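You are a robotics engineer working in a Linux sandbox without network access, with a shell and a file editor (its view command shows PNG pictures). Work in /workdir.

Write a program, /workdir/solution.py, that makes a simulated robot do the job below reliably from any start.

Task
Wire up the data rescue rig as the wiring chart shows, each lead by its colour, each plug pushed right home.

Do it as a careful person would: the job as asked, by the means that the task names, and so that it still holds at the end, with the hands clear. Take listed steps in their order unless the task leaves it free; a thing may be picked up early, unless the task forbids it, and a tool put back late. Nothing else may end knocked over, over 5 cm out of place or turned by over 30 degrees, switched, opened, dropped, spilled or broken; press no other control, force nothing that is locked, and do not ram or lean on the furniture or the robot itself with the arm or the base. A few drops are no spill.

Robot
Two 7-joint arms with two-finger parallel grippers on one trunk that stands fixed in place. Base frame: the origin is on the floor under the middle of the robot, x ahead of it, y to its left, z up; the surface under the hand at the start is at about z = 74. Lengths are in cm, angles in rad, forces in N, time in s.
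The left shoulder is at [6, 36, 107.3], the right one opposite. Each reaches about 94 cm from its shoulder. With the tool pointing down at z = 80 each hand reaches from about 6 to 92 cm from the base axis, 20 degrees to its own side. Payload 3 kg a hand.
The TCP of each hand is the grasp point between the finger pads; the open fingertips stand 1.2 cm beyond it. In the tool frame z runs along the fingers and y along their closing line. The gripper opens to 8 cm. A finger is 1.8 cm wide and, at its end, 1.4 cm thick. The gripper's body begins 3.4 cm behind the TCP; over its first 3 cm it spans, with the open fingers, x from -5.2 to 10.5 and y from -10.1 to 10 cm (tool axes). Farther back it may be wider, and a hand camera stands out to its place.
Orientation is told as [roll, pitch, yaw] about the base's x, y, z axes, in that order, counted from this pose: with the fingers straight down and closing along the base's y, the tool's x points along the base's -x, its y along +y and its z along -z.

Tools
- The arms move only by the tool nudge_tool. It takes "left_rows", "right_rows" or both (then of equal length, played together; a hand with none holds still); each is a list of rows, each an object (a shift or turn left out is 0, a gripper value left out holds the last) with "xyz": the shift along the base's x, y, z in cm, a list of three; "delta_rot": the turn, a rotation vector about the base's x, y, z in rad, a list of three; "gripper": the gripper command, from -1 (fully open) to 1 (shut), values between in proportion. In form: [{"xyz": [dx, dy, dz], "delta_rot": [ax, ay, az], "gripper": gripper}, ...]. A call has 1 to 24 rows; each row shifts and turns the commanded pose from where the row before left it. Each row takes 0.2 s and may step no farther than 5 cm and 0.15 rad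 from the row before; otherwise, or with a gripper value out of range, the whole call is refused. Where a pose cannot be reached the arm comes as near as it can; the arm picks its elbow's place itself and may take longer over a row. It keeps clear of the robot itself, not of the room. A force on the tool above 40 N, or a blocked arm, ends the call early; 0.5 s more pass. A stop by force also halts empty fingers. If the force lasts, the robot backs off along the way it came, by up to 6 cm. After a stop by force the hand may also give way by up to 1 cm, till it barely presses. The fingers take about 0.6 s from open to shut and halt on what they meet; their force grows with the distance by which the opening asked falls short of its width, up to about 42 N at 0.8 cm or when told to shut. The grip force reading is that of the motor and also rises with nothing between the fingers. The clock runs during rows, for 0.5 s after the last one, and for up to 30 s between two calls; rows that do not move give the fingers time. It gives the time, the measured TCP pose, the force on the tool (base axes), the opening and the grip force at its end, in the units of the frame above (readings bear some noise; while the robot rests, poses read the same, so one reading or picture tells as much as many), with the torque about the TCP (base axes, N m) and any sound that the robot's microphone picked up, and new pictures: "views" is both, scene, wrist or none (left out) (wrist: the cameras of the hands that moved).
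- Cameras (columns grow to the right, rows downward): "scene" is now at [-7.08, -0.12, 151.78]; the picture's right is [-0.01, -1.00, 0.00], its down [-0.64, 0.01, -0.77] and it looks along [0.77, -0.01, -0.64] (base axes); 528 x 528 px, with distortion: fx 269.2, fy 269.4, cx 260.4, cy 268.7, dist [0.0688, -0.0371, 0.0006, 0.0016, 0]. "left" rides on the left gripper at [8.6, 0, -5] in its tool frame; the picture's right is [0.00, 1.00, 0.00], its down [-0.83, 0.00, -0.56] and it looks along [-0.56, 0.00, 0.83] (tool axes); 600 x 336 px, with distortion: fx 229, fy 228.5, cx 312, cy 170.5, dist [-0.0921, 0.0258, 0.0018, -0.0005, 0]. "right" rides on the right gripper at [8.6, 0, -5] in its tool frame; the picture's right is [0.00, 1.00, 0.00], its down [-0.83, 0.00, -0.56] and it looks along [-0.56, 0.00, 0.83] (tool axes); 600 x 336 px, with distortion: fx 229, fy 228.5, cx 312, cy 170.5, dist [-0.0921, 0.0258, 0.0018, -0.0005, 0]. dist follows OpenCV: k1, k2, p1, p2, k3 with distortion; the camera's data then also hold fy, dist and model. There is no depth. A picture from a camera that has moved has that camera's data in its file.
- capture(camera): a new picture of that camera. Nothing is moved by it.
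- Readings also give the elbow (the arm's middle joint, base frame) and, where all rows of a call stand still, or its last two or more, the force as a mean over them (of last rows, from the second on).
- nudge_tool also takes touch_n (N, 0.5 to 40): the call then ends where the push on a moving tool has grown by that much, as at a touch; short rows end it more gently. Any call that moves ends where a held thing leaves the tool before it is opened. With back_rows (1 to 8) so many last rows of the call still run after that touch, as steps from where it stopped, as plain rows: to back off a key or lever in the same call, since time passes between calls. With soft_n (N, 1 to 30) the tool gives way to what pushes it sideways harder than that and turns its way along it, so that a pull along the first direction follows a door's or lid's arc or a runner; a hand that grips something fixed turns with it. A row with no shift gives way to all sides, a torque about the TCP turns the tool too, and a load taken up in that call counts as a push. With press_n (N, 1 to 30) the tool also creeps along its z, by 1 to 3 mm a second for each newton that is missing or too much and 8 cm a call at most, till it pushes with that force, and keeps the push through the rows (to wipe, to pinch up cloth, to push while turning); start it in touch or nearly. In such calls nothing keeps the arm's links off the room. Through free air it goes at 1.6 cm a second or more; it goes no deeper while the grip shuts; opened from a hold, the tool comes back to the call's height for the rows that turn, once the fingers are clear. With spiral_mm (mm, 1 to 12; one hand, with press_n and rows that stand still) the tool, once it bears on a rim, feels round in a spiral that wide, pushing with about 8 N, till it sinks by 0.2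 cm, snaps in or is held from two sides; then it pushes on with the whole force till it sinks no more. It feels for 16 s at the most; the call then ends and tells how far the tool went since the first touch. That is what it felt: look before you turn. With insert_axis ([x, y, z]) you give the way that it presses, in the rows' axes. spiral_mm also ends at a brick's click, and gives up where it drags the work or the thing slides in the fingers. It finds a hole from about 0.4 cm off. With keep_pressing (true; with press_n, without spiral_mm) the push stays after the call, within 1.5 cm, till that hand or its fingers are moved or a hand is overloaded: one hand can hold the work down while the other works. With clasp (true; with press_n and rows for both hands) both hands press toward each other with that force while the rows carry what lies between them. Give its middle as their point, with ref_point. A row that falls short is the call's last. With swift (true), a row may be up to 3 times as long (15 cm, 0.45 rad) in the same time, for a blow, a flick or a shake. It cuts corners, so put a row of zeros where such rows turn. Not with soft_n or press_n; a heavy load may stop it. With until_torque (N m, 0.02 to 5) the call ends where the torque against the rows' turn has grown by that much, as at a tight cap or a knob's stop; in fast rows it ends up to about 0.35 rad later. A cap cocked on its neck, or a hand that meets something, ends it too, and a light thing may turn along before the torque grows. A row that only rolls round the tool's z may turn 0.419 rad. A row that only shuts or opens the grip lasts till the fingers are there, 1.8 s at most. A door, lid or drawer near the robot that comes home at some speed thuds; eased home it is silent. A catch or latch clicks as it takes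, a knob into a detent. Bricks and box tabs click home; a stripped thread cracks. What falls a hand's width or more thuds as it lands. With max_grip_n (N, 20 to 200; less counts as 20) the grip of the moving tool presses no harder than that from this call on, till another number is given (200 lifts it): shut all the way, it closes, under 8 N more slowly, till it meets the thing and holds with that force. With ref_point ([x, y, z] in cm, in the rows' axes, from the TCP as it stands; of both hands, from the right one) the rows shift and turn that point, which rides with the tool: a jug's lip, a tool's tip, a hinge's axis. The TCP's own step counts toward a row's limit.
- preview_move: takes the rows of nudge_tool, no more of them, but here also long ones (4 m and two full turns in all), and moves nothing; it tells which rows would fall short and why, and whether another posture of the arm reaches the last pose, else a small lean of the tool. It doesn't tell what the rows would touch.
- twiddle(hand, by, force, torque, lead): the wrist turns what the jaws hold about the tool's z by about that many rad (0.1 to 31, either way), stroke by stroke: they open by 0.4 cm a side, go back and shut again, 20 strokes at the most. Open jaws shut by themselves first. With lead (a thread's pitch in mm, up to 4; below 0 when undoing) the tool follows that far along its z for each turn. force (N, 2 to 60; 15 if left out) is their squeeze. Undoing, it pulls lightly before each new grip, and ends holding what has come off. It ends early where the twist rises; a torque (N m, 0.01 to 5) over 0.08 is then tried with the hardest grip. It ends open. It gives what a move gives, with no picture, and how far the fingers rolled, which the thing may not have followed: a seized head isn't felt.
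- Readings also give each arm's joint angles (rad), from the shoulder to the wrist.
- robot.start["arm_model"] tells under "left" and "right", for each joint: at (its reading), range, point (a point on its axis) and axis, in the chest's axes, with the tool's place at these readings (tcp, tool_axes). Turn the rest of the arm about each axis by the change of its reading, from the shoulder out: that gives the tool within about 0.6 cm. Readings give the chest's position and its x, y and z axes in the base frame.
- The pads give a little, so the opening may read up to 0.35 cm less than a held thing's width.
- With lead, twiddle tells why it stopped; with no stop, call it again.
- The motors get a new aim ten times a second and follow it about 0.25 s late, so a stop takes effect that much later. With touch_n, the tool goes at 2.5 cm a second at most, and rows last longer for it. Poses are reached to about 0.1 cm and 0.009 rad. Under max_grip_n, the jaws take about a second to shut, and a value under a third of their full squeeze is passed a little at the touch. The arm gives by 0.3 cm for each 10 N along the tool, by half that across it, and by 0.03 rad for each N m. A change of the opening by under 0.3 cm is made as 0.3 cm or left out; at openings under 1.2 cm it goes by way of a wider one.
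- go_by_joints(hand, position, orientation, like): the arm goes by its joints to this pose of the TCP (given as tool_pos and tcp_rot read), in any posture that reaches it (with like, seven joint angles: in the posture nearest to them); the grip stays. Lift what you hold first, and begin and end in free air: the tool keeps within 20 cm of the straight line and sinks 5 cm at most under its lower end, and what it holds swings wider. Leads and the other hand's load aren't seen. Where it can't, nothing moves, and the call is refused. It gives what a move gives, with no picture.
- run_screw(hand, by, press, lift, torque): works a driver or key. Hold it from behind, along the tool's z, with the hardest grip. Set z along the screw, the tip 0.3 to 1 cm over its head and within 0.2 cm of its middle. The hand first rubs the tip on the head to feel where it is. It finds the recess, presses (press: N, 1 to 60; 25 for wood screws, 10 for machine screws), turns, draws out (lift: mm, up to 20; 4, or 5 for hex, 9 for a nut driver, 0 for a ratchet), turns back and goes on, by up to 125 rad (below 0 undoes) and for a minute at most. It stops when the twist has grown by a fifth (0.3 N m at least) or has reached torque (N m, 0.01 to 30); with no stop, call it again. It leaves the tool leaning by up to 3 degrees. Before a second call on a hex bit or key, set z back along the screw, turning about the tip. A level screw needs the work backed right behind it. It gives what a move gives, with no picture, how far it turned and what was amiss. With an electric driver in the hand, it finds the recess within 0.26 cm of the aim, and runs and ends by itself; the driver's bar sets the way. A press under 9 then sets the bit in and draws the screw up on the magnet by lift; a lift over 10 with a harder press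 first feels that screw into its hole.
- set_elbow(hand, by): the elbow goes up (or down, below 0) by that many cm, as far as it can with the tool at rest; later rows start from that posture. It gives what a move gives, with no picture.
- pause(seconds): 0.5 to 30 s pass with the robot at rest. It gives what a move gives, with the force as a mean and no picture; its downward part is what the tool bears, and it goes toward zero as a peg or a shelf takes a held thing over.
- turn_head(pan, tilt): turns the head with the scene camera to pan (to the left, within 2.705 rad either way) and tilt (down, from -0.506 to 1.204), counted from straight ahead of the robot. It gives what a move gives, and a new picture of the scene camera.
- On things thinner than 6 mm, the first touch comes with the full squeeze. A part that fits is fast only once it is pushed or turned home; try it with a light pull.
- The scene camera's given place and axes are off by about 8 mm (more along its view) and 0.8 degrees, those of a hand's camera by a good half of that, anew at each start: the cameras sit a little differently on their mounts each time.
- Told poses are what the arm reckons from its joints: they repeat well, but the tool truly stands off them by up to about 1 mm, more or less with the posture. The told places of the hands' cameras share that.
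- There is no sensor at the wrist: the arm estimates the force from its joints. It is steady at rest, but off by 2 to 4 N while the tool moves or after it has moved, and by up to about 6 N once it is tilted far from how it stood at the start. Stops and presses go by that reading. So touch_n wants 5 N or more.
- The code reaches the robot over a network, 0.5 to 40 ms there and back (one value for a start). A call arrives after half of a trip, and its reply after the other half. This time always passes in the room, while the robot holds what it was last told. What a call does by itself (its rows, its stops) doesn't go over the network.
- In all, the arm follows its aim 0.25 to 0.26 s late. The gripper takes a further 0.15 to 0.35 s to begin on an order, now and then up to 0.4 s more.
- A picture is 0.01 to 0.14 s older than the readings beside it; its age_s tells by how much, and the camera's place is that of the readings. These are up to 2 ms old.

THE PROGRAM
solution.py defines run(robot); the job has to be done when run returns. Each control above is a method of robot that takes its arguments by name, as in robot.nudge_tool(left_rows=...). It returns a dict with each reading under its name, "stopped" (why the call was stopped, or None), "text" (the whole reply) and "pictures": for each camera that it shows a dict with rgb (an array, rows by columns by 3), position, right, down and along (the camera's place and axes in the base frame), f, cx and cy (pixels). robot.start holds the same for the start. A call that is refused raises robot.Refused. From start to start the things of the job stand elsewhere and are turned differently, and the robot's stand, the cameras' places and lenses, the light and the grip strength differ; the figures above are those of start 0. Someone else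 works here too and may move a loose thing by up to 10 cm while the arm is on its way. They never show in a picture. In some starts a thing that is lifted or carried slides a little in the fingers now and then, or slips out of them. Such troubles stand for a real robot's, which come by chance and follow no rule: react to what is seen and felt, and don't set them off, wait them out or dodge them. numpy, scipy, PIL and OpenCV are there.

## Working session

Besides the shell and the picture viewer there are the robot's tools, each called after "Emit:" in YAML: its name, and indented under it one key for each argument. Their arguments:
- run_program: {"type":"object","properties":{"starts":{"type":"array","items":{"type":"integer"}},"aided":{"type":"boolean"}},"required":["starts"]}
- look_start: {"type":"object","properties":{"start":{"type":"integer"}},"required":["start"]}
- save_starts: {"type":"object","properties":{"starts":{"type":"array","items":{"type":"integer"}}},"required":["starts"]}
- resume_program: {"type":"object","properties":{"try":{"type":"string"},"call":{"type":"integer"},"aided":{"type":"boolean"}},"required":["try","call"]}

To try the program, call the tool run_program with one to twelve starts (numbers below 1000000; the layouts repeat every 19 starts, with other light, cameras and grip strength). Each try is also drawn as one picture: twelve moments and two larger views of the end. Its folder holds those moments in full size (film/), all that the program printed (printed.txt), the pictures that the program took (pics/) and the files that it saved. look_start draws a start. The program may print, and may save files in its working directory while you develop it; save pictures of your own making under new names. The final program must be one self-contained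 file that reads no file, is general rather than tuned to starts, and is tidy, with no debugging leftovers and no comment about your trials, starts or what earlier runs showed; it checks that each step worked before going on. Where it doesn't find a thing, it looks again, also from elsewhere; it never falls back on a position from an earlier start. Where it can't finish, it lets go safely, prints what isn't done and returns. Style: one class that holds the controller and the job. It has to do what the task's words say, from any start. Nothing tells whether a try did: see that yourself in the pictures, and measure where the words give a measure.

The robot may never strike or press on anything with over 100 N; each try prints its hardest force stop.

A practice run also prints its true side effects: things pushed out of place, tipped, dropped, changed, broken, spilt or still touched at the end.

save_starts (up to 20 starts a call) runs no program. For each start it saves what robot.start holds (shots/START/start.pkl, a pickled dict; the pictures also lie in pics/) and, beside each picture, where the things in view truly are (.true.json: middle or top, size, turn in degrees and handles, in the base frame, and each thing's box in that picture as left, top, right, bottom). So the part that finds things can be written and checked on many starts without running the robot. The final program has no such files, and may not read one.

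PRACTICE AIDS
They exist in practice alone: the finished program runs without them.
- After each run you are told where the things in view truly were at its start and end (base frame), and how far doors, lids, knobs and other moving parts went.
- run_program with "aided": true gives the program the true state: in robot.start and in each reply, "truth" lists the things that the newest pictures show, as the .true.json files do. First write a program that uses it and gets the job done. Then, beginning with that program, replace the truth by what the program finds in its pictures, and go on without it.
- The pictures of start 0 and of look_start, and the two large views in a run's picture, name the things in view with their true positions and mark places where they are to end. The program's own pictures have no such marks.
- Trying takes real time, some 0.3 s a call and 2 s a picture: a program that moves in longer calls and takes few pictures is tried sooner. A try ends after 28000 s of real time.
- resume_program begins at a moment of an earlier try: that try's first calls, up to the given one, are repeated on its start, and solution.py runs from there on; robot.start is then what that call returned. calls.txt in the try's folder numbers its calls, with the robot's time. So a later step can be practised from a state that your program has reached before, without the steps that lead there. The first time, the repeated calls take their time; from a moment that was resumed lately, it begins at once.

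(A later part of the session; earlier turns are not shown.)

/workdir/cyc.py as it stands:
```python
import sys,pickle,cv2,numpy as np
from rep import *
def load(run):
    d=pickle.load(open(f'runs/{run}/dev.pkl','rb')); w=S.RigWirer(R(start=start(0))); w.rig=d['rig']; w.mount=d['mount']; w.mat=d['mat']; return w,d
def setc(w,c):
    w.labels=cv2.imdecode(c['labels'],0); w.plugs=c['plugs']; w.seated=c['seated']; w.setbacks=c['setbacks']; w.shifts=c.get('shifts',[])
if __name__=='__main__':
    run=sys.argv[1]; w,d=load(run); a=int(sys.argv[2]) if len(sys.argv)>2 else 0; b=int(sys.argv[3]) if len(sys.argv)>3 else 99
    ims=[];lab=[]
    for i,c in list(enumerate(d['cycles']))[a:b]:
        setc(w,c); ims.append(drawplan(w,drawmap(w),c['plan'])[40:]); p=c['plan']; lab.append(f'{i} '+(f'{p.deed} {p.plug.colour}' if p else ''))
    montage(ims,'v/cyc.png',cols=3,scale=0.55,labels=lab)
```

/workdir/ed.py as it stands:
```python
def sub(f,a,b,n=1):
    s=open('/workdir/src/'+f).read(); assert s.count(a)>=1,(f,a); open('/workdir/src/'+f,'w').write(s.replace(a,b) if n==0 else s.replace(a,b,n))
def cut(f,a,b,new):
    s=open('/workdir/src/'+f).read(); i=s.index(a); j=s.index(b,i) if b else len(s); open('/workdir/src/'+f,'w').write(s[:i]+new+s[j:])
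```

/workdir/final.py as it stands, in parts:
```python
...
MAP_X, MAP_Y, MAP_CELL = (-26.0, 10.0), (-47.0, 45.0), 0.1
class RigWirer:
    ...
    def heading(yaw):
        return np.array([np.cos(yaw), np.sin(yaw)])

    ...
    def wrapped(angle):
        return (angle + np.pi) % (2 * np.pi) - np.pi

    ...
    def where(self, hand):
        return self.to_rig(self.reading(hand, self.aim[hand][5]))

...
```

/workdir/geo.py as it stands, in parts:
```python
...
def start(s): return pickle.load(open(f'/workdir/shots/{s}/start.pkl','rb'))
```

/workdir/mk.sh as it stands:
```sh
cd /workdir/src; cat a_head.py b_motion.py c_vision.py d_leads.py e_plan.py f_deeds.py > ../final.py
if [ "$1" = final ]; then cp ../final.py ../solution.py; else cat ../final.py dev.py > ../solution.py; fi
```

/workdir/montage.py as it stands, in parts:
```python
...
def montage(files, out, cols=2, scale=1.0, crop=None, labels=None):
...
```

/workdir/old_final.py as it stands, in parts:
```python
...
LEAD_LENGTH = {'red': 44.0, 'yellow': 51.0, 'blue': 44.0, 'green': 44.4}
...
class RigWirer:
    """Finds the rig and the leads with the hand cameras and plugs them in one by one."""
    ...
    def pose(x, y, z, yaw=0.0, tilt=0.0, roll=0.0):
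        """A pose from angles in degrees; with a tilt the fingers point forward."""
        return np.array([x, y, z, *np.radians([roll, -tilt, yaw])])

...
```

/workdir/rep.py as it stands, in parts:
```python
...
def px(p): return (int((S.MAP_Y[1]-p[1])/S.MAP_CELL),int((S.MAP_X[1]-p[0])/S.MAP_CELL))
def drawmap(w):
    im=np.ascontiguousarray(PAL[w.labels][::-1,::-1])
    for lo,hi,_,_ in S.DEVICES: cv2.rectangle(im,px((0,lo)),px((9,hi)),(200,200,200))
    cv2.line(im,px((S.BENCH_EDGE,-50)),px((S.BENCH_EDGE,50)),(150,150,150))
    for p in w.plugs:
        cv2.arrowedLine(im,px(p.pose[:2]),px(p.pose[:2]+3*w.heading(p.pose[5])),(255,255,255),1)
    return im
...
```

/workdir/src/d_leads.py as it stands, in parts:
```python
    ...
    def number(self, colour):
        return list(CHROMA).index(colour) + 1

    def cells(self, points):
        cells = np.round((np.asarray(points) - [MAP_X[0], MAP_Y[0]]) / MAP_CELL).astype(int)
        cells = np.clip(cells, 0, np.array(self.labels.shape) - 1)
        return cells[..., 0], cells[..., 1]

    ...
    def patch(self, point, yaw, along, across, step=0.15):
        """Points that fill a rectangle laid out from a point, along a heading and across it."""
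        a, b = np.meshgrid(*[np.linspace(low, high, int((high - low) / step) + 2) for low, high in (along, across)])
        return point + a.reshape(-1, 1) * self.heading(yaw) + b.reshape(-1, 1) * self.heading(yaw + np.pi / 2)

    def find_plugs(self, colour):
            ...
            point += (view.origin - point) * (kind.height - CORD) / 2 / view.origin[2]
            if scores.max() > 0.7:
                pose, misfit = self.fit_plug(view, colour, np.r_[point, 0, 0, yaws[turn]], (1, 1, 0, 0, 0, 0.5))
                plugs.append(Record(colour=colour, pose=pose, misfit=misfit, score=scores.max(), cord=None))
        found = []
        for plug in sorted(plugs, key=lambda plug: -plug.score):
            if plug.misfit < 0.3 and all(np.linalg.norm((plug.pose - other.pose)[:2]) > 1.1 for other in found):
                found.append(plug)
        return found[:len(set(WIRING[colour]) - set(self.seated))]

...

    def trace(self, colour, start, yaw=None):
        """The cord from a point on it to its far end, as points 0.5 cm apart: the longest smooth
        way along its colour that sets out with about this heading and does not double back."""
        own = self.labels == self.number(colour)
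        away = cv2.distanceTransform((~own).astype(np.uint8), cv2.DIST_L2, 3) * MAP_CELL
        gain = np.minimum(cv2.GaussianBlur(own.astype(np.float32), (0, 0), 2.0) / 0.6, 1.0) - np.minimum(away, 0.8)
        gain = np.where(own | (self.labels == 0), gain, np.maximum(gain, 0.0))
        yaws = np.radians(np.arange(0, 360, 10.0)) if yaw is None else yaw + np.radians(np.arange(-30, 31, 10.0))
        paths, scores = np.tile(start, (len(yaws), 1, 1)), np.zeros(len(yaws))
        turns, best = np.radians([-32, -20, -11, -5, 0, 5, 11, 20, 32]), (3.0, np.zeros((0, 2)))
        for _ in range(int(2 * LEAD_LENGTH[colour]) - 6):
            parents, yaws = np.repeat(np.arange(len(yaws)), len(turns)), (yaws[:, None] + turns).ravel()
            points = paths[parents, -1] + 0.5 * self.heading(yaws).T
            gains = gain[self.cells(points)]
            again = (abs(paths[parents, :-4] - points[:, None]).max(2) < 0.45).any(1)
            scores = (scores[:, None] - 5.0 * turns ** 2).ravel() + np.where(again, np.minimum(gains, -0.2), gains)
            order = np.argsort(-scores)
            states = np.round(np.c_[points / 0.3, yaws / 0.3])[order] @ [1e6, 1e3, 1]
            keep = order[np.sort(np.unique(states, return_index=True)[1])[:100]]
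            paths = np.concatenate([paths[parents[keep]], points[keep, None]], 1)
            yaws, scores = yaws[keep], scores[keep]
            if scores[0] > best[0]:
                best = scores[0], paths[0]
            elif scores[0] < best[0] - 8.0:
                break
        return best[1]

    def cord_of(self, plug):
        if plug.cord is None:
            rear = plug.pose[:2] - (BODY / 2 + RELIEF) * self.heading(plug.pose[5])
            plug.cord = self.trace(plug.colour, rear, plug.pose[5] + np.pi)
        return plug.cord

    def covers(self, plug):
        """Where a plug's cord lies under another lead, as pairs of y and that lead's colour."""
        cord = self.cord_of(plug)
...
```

View /workdir/v/tr.png

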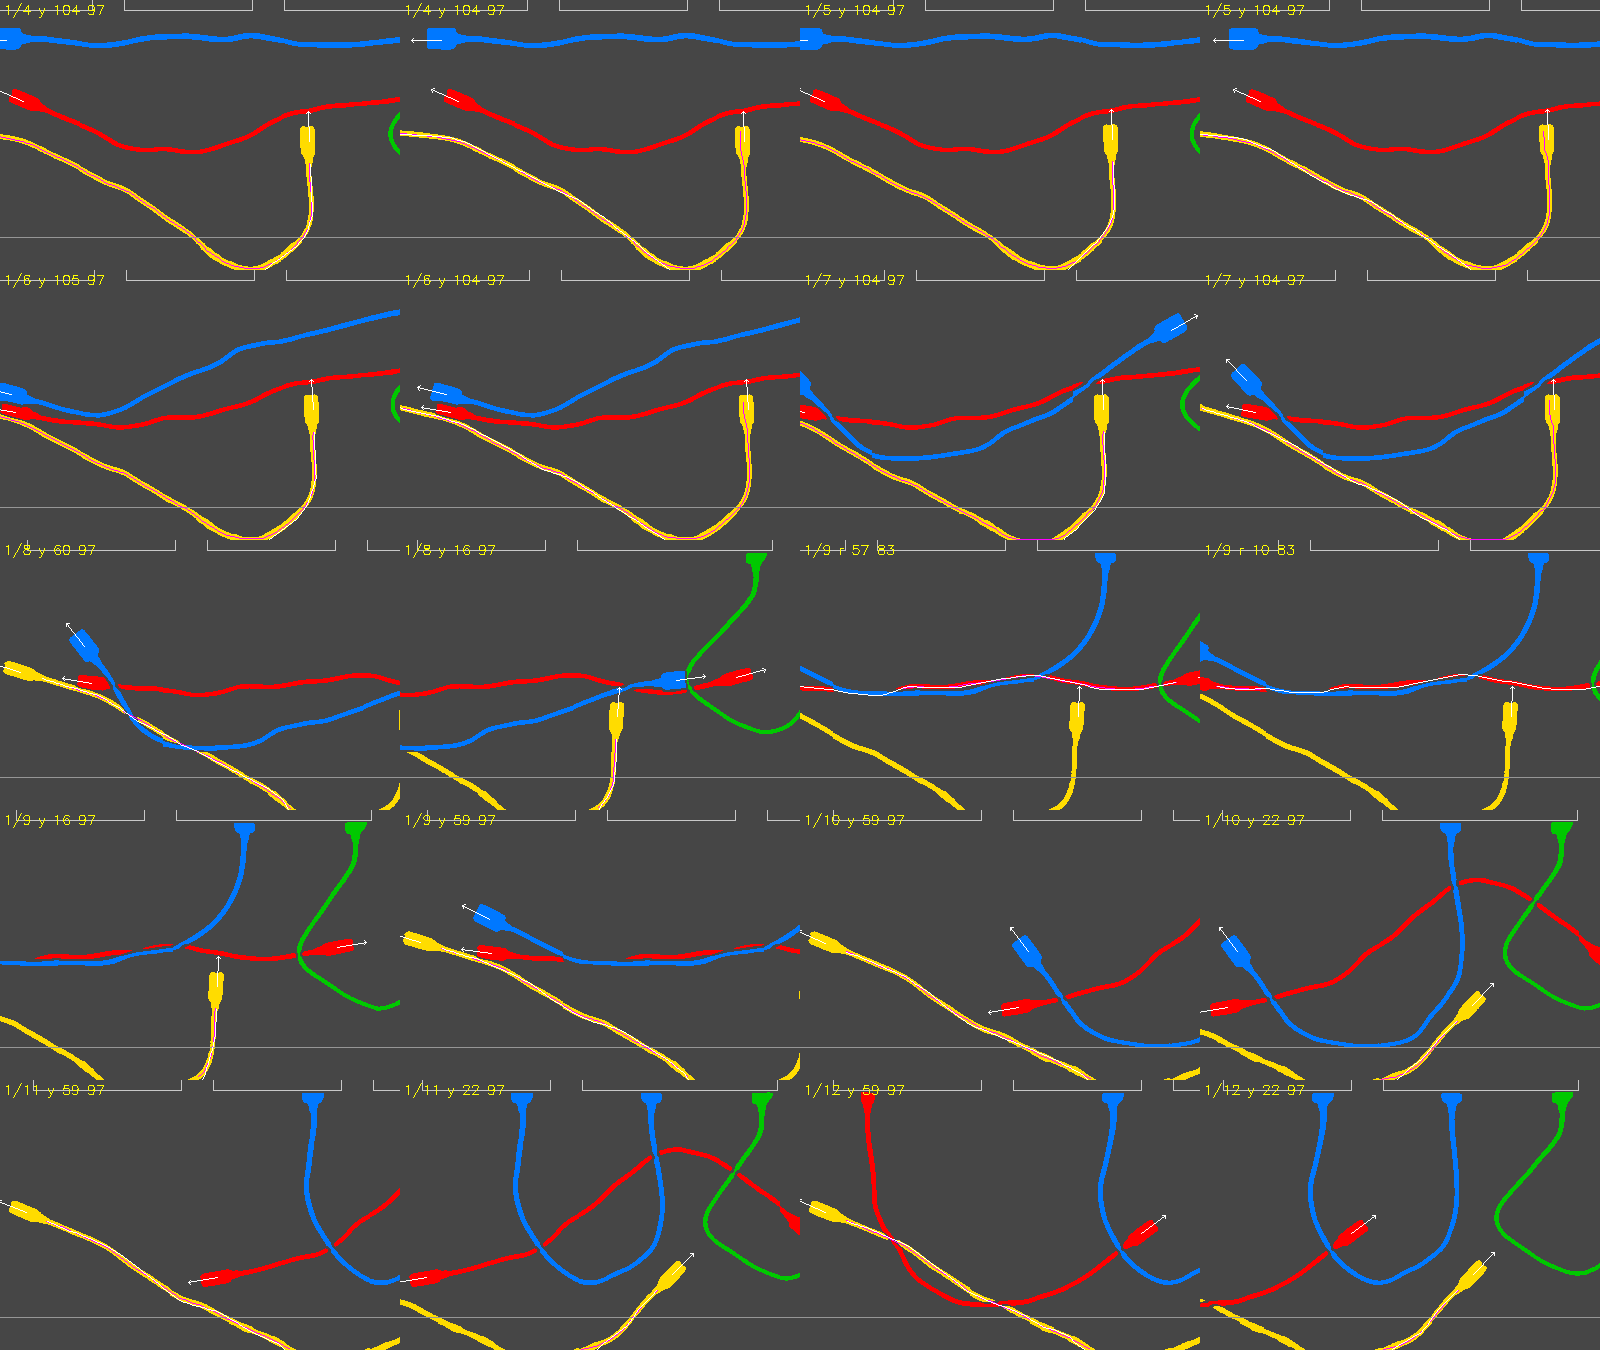

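```bash
cd /workdir; cat > e1.py <<'E'
from ed import *
sub('d_leads.py','''        yaws = np.radians(np.arange(0, 360''','''        gain[0], gain[-1], gain[:, 0], gain[:, -1] = -0.1, -0.8, -0.8, -0.8
        yaws = np.radians(np.arange(0, 360''')
sub('d_leads.py','int(2 * LEAD_LENGTH[colour]) - 6','int(2 * LEAD_LENGTH[colour])')
E
python e1.py; bash mk.sh; cat > t20.py <<'E'
from cyc import *
import old_final as O, time
ims=[];lab=[];T=0;N=0
for run in sorted(os.listdir('runs')):
    if run[:3] not in sys.argv[1].split(','): continue
    w,d=load(run); o=O.RigWirer(R(start=start(0))); seen=[]
    for i,c in enumerate(d['cycles']):
        if run=='014_start40' and 13<i<37: continue
        setc(w,c); setc(o,c)
        for q in w.plugs:
            q.cord=None; a=o.cord_of(q); q.cord=None; t=time.time(); b=w.cord_of(q); T+=time.time()-t; N+=1
            n=min(len(a),len(b),66)
            dev=np.linalg.norm(b[:n,None]-a[None],axis=2).min(1).max() if n else 99
            if dev>1.0 or min(len(a),66)-n>6 or min(len(b),66)-n>6:
                if any(k==q.colour and np.linalg.norm(p-q.pose[:2])<2 and abs(m-len(b))<5 for k,p,m in seen): continue
                seen.append((q.colour,q.pose[:2],len(b)))
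                im=drawmap(w)//2
                cv2.polylines(im,[np.array([px(p) for p in a])],False,(255,0,255),3) if len(a) else 0
                cv2.polylines(im,[np.array([px(p) for p in b])],False,(255,255,255),1) if len(b) else 0
                cv2.circle(im,px(q.pose),8,(255,255,255),2)
                yy=np.r_[a[:,1],b[:,1]]
                x=np.clip(px((0,(yy.min()+yy.max())/2))[0],260,660); ims.append(im[90:,x-260:x+260]); lab.append(f'{run[9:]}/{i} {q.colour[0]} {len(a)} {len(b)}')
print(N,len(ims),T/N)
for k in range(0,len(ims),32): montage(ims[k:k+32],f'v/tr{k//32}.png',cols=4,scale=0.7,labels=lab[k:k+32])
E
python t20.py 012,013,014
```

```text
1467 56 0.11849350009390344
```

View /workdir/v/tr0.png

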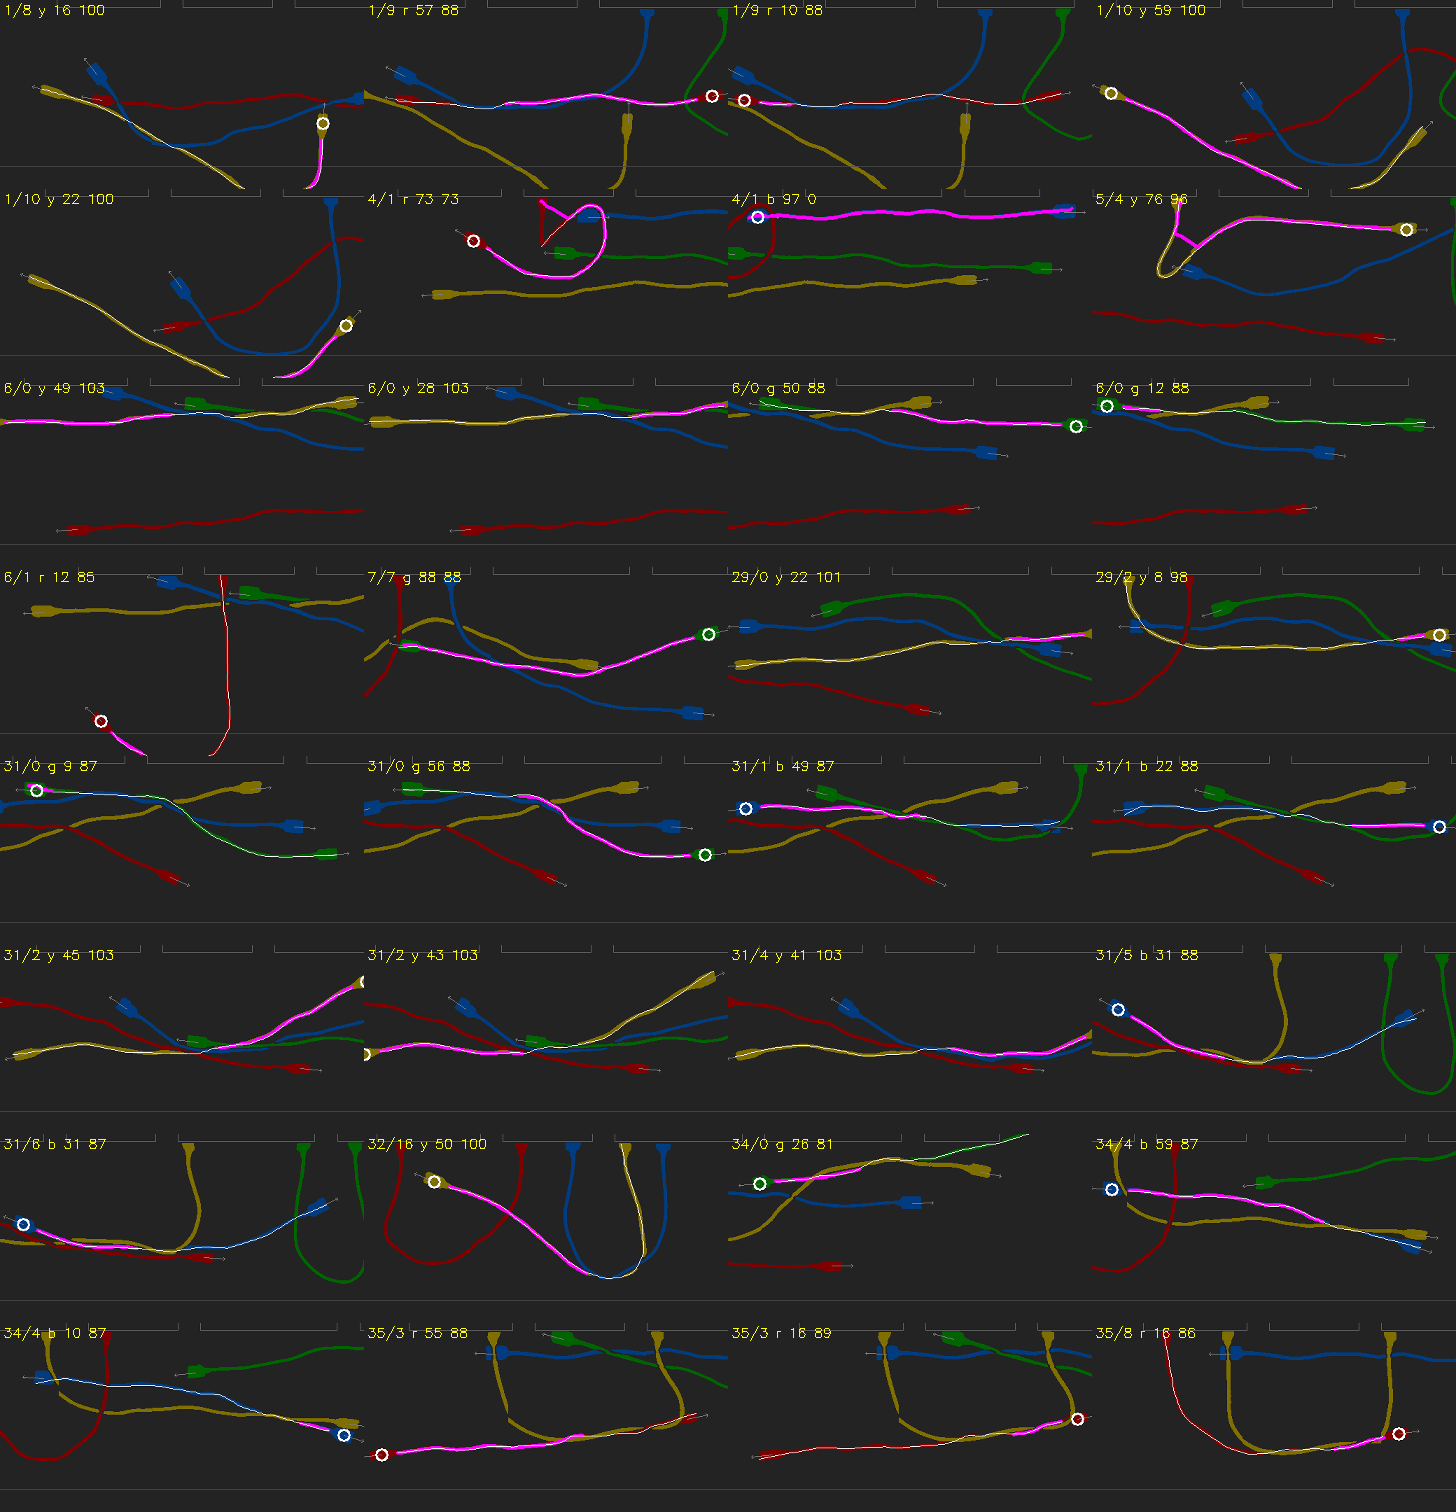

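View /workdir/v/tr1.png

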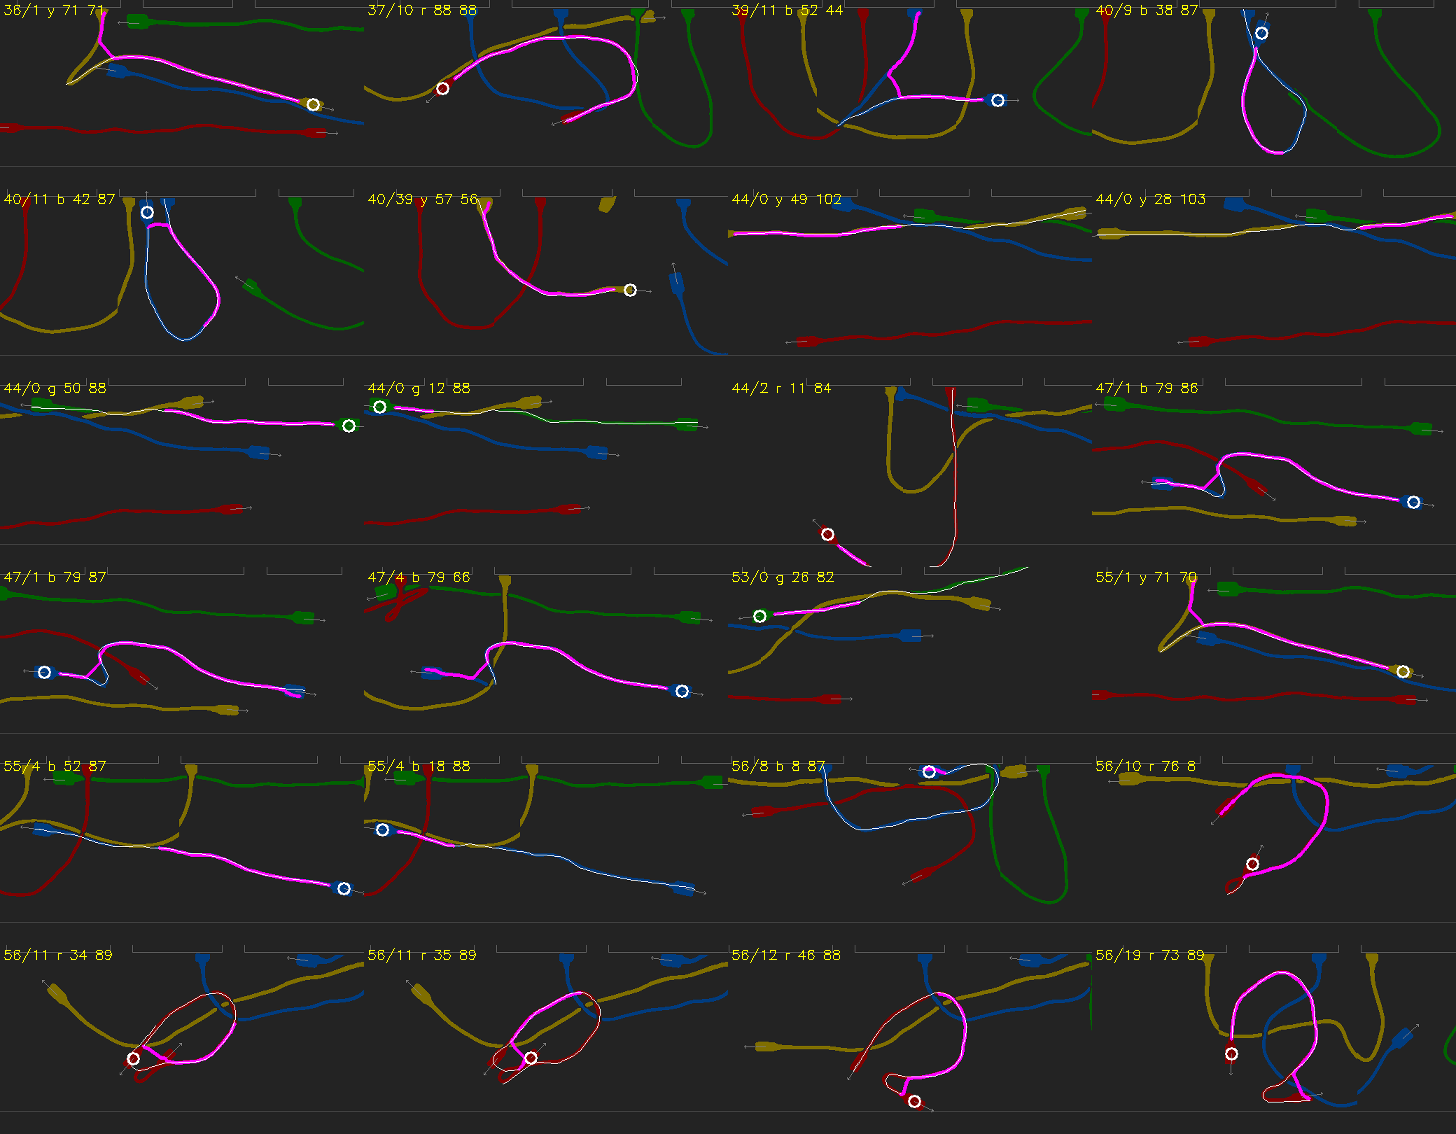

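```bash
cd /workdir; cat > e1.py <<'E'
from ed import *
sub('d_leads.py',"np.radians([-32, -20, -11, -5, 0, 5, 11, 20, 32])","np.radians([-125, -70, -34, -18, -7, 0, 7, 18, 34, 70, 125])")
sub('d_leads.py',"(scores[:, None] - 5.0 * turns ** 2).ravel()","(scores[:, None] - np.minimum(5.0 * turns ** 2, 2.0 * abs(turns) ** 0.5)).ravel()")
sub('d_leads.py',"[1])[:100]]","[1])[:150]]")
sub('d_leads.py',"np.c_[points / 0.3, yaws / 0.3]","np.c_[points / 0.35, self.wrapped(yaws) / 0.35]")
sub('d_leads.py',"paths[parents, :-4]","paths[parents, :-2]")
sub('d_leads.py','''        return found[:len(set''','''        for plug in found:
            reverse = Record(colour=colour, pose=plug.pose + [0, 0, 0, 0, 0, np.pi], cord=None)
            if len(self.cord_of(plug)) < 8 and len(self.cord_of(reverse)) > 24:
                plug.pose, plug.cord = reverse.pose, reverse.cord
        return found[:len(set''')
E
python e1.py; bash mk.sh; python t20.py 012,013,014
```

```text
1467 67 0.23767147425006016
```

View /workdir/v/tr1.png

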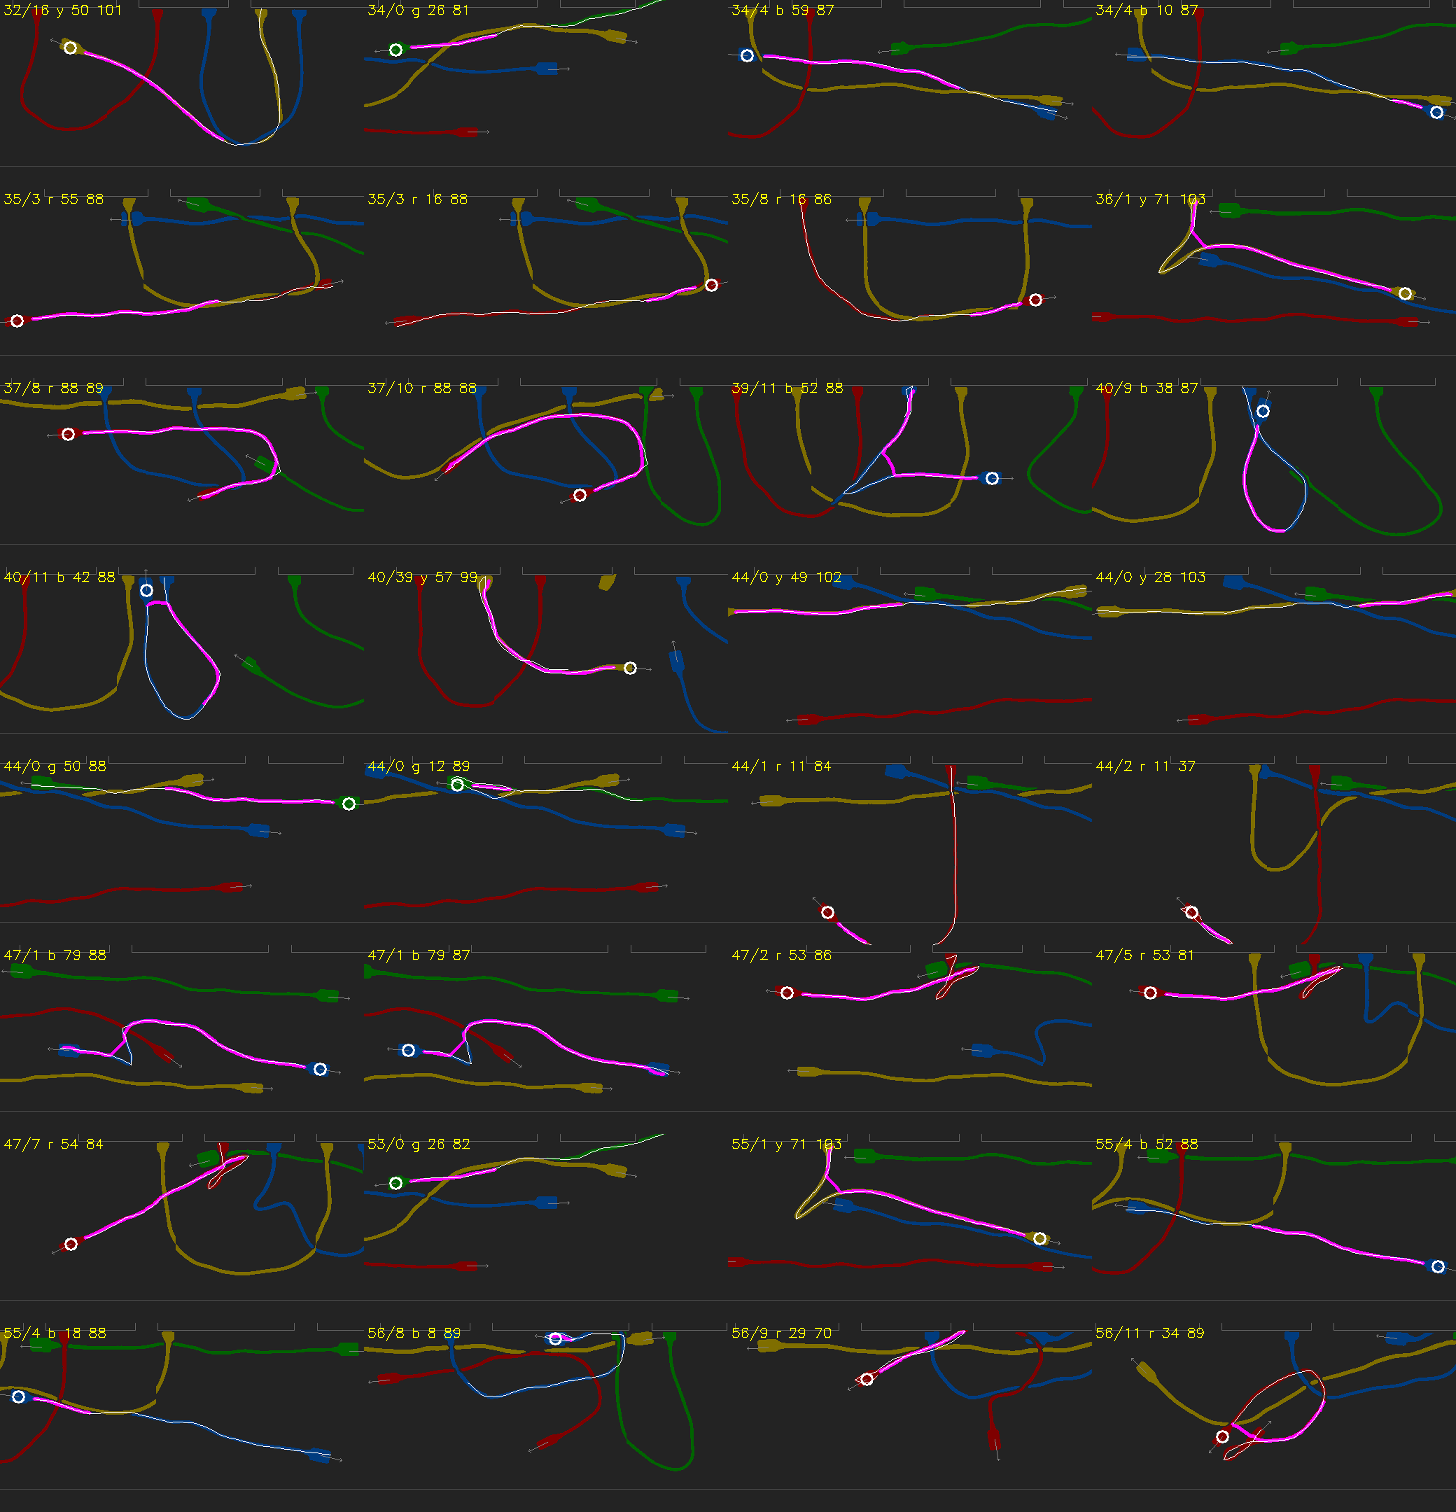

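```bash
cd /workdir; cat > e1.py <<'E'
from ed import *
cut('d_leads.py','    def trace(self','    def cord_of(self','''    def trace(self, colour, start, yaw=None):
        """The cord from a point on it to its far end, as points 0.5 cm apart: the longest smooth
        way along its colour that sets out with about this heading and does not double back."""
        own = self.labels == self.number(colour)
        away = cv2.distanceTransform((~own).astype(np.uint8), cv2.DIST_L2, 3) * MAP_CELL
        gain = np.minimum(cv2.GaussianBlur(own.astype(np.float32), (0, 0), 2.0) / 0.6, 1.0) - np.minimum(away, 0.8)
        gain = np.where(own | (self.labels == 0), gain, np.maximum(gain, 0.0))
        gain[0], gain[-1], gain[:, 0], gain[:, -1] = -0.1, -0.8, -0.8, -0.8
        yaws = np.radians(np.arange(0, 360, 10.0))
        if yaw is not None:
            yaws = yaw + np.radians(np.arange(-30, 31, 10.0))
            gain[self.cells(self.patch(start, yaw, (-4.0, 0.0), (-1.0, 1.0), 0.05))] = -0.2
        turns = np.radians([-125, -70, -34, -18, -7, 0, 7, 18, 34, 70, 125])
        bending = np.minimum(5.0 * turns ** 2, 2.0 * abs(turns) ** 0.5)
        paths, scores, best = np.tile(start, (len(yaws), 1, 1)), np.zeros(len(yaws)), (3.0, np.zeros((0, 2)))
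        for _ in range(int(2 * LEAD_LENGTH[colour])):
            parents, yaws = np.repeat(np.arange(len(yaws)), len(turns)), (yaws[:, None] + turns).ravel()
            points = paths[parents, -1] + 0.5 * self.heading(yaws).T
            ends = points.reshape(len(paths), len(turns), 1, 2)
            gaps = [(paths[:, None, :-1, k] - ends[..., k]) ** 2 for k in (0, 1)]
            again = (gaps[0] + gaps[1] < 0.5).any(2).ravel()
            gains = gain[self.cells(points)]
            scores = (scores[:, None] - bending).ravel() + np.where(again, np.minimum(gains, -0.2), gains)
            order = np.argsort(-scores)
            states = np.round(np.c_[points, self.wrapped(yaws)][order] / 0.35) @ [1e6, 1e3, 1]
            keep = order[np.sort(np.unique(states, return_index=True)[1])[:200]]
            paths = np.concatenate([paths[parents[keep]], points[keep, None]], 1)
            yaws, scores = yaws[keep], scores[keep]
            if scores[0] > best[0]:
                best = scores[0], paths[0]
            elif scores[0] < best[0] - 8.0:
                break
        return best[1]

''')
E
python e1.py; bash mk.sh; python t20.py 012,013,014
```

```text
1467 59 0.053245325192514535
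```

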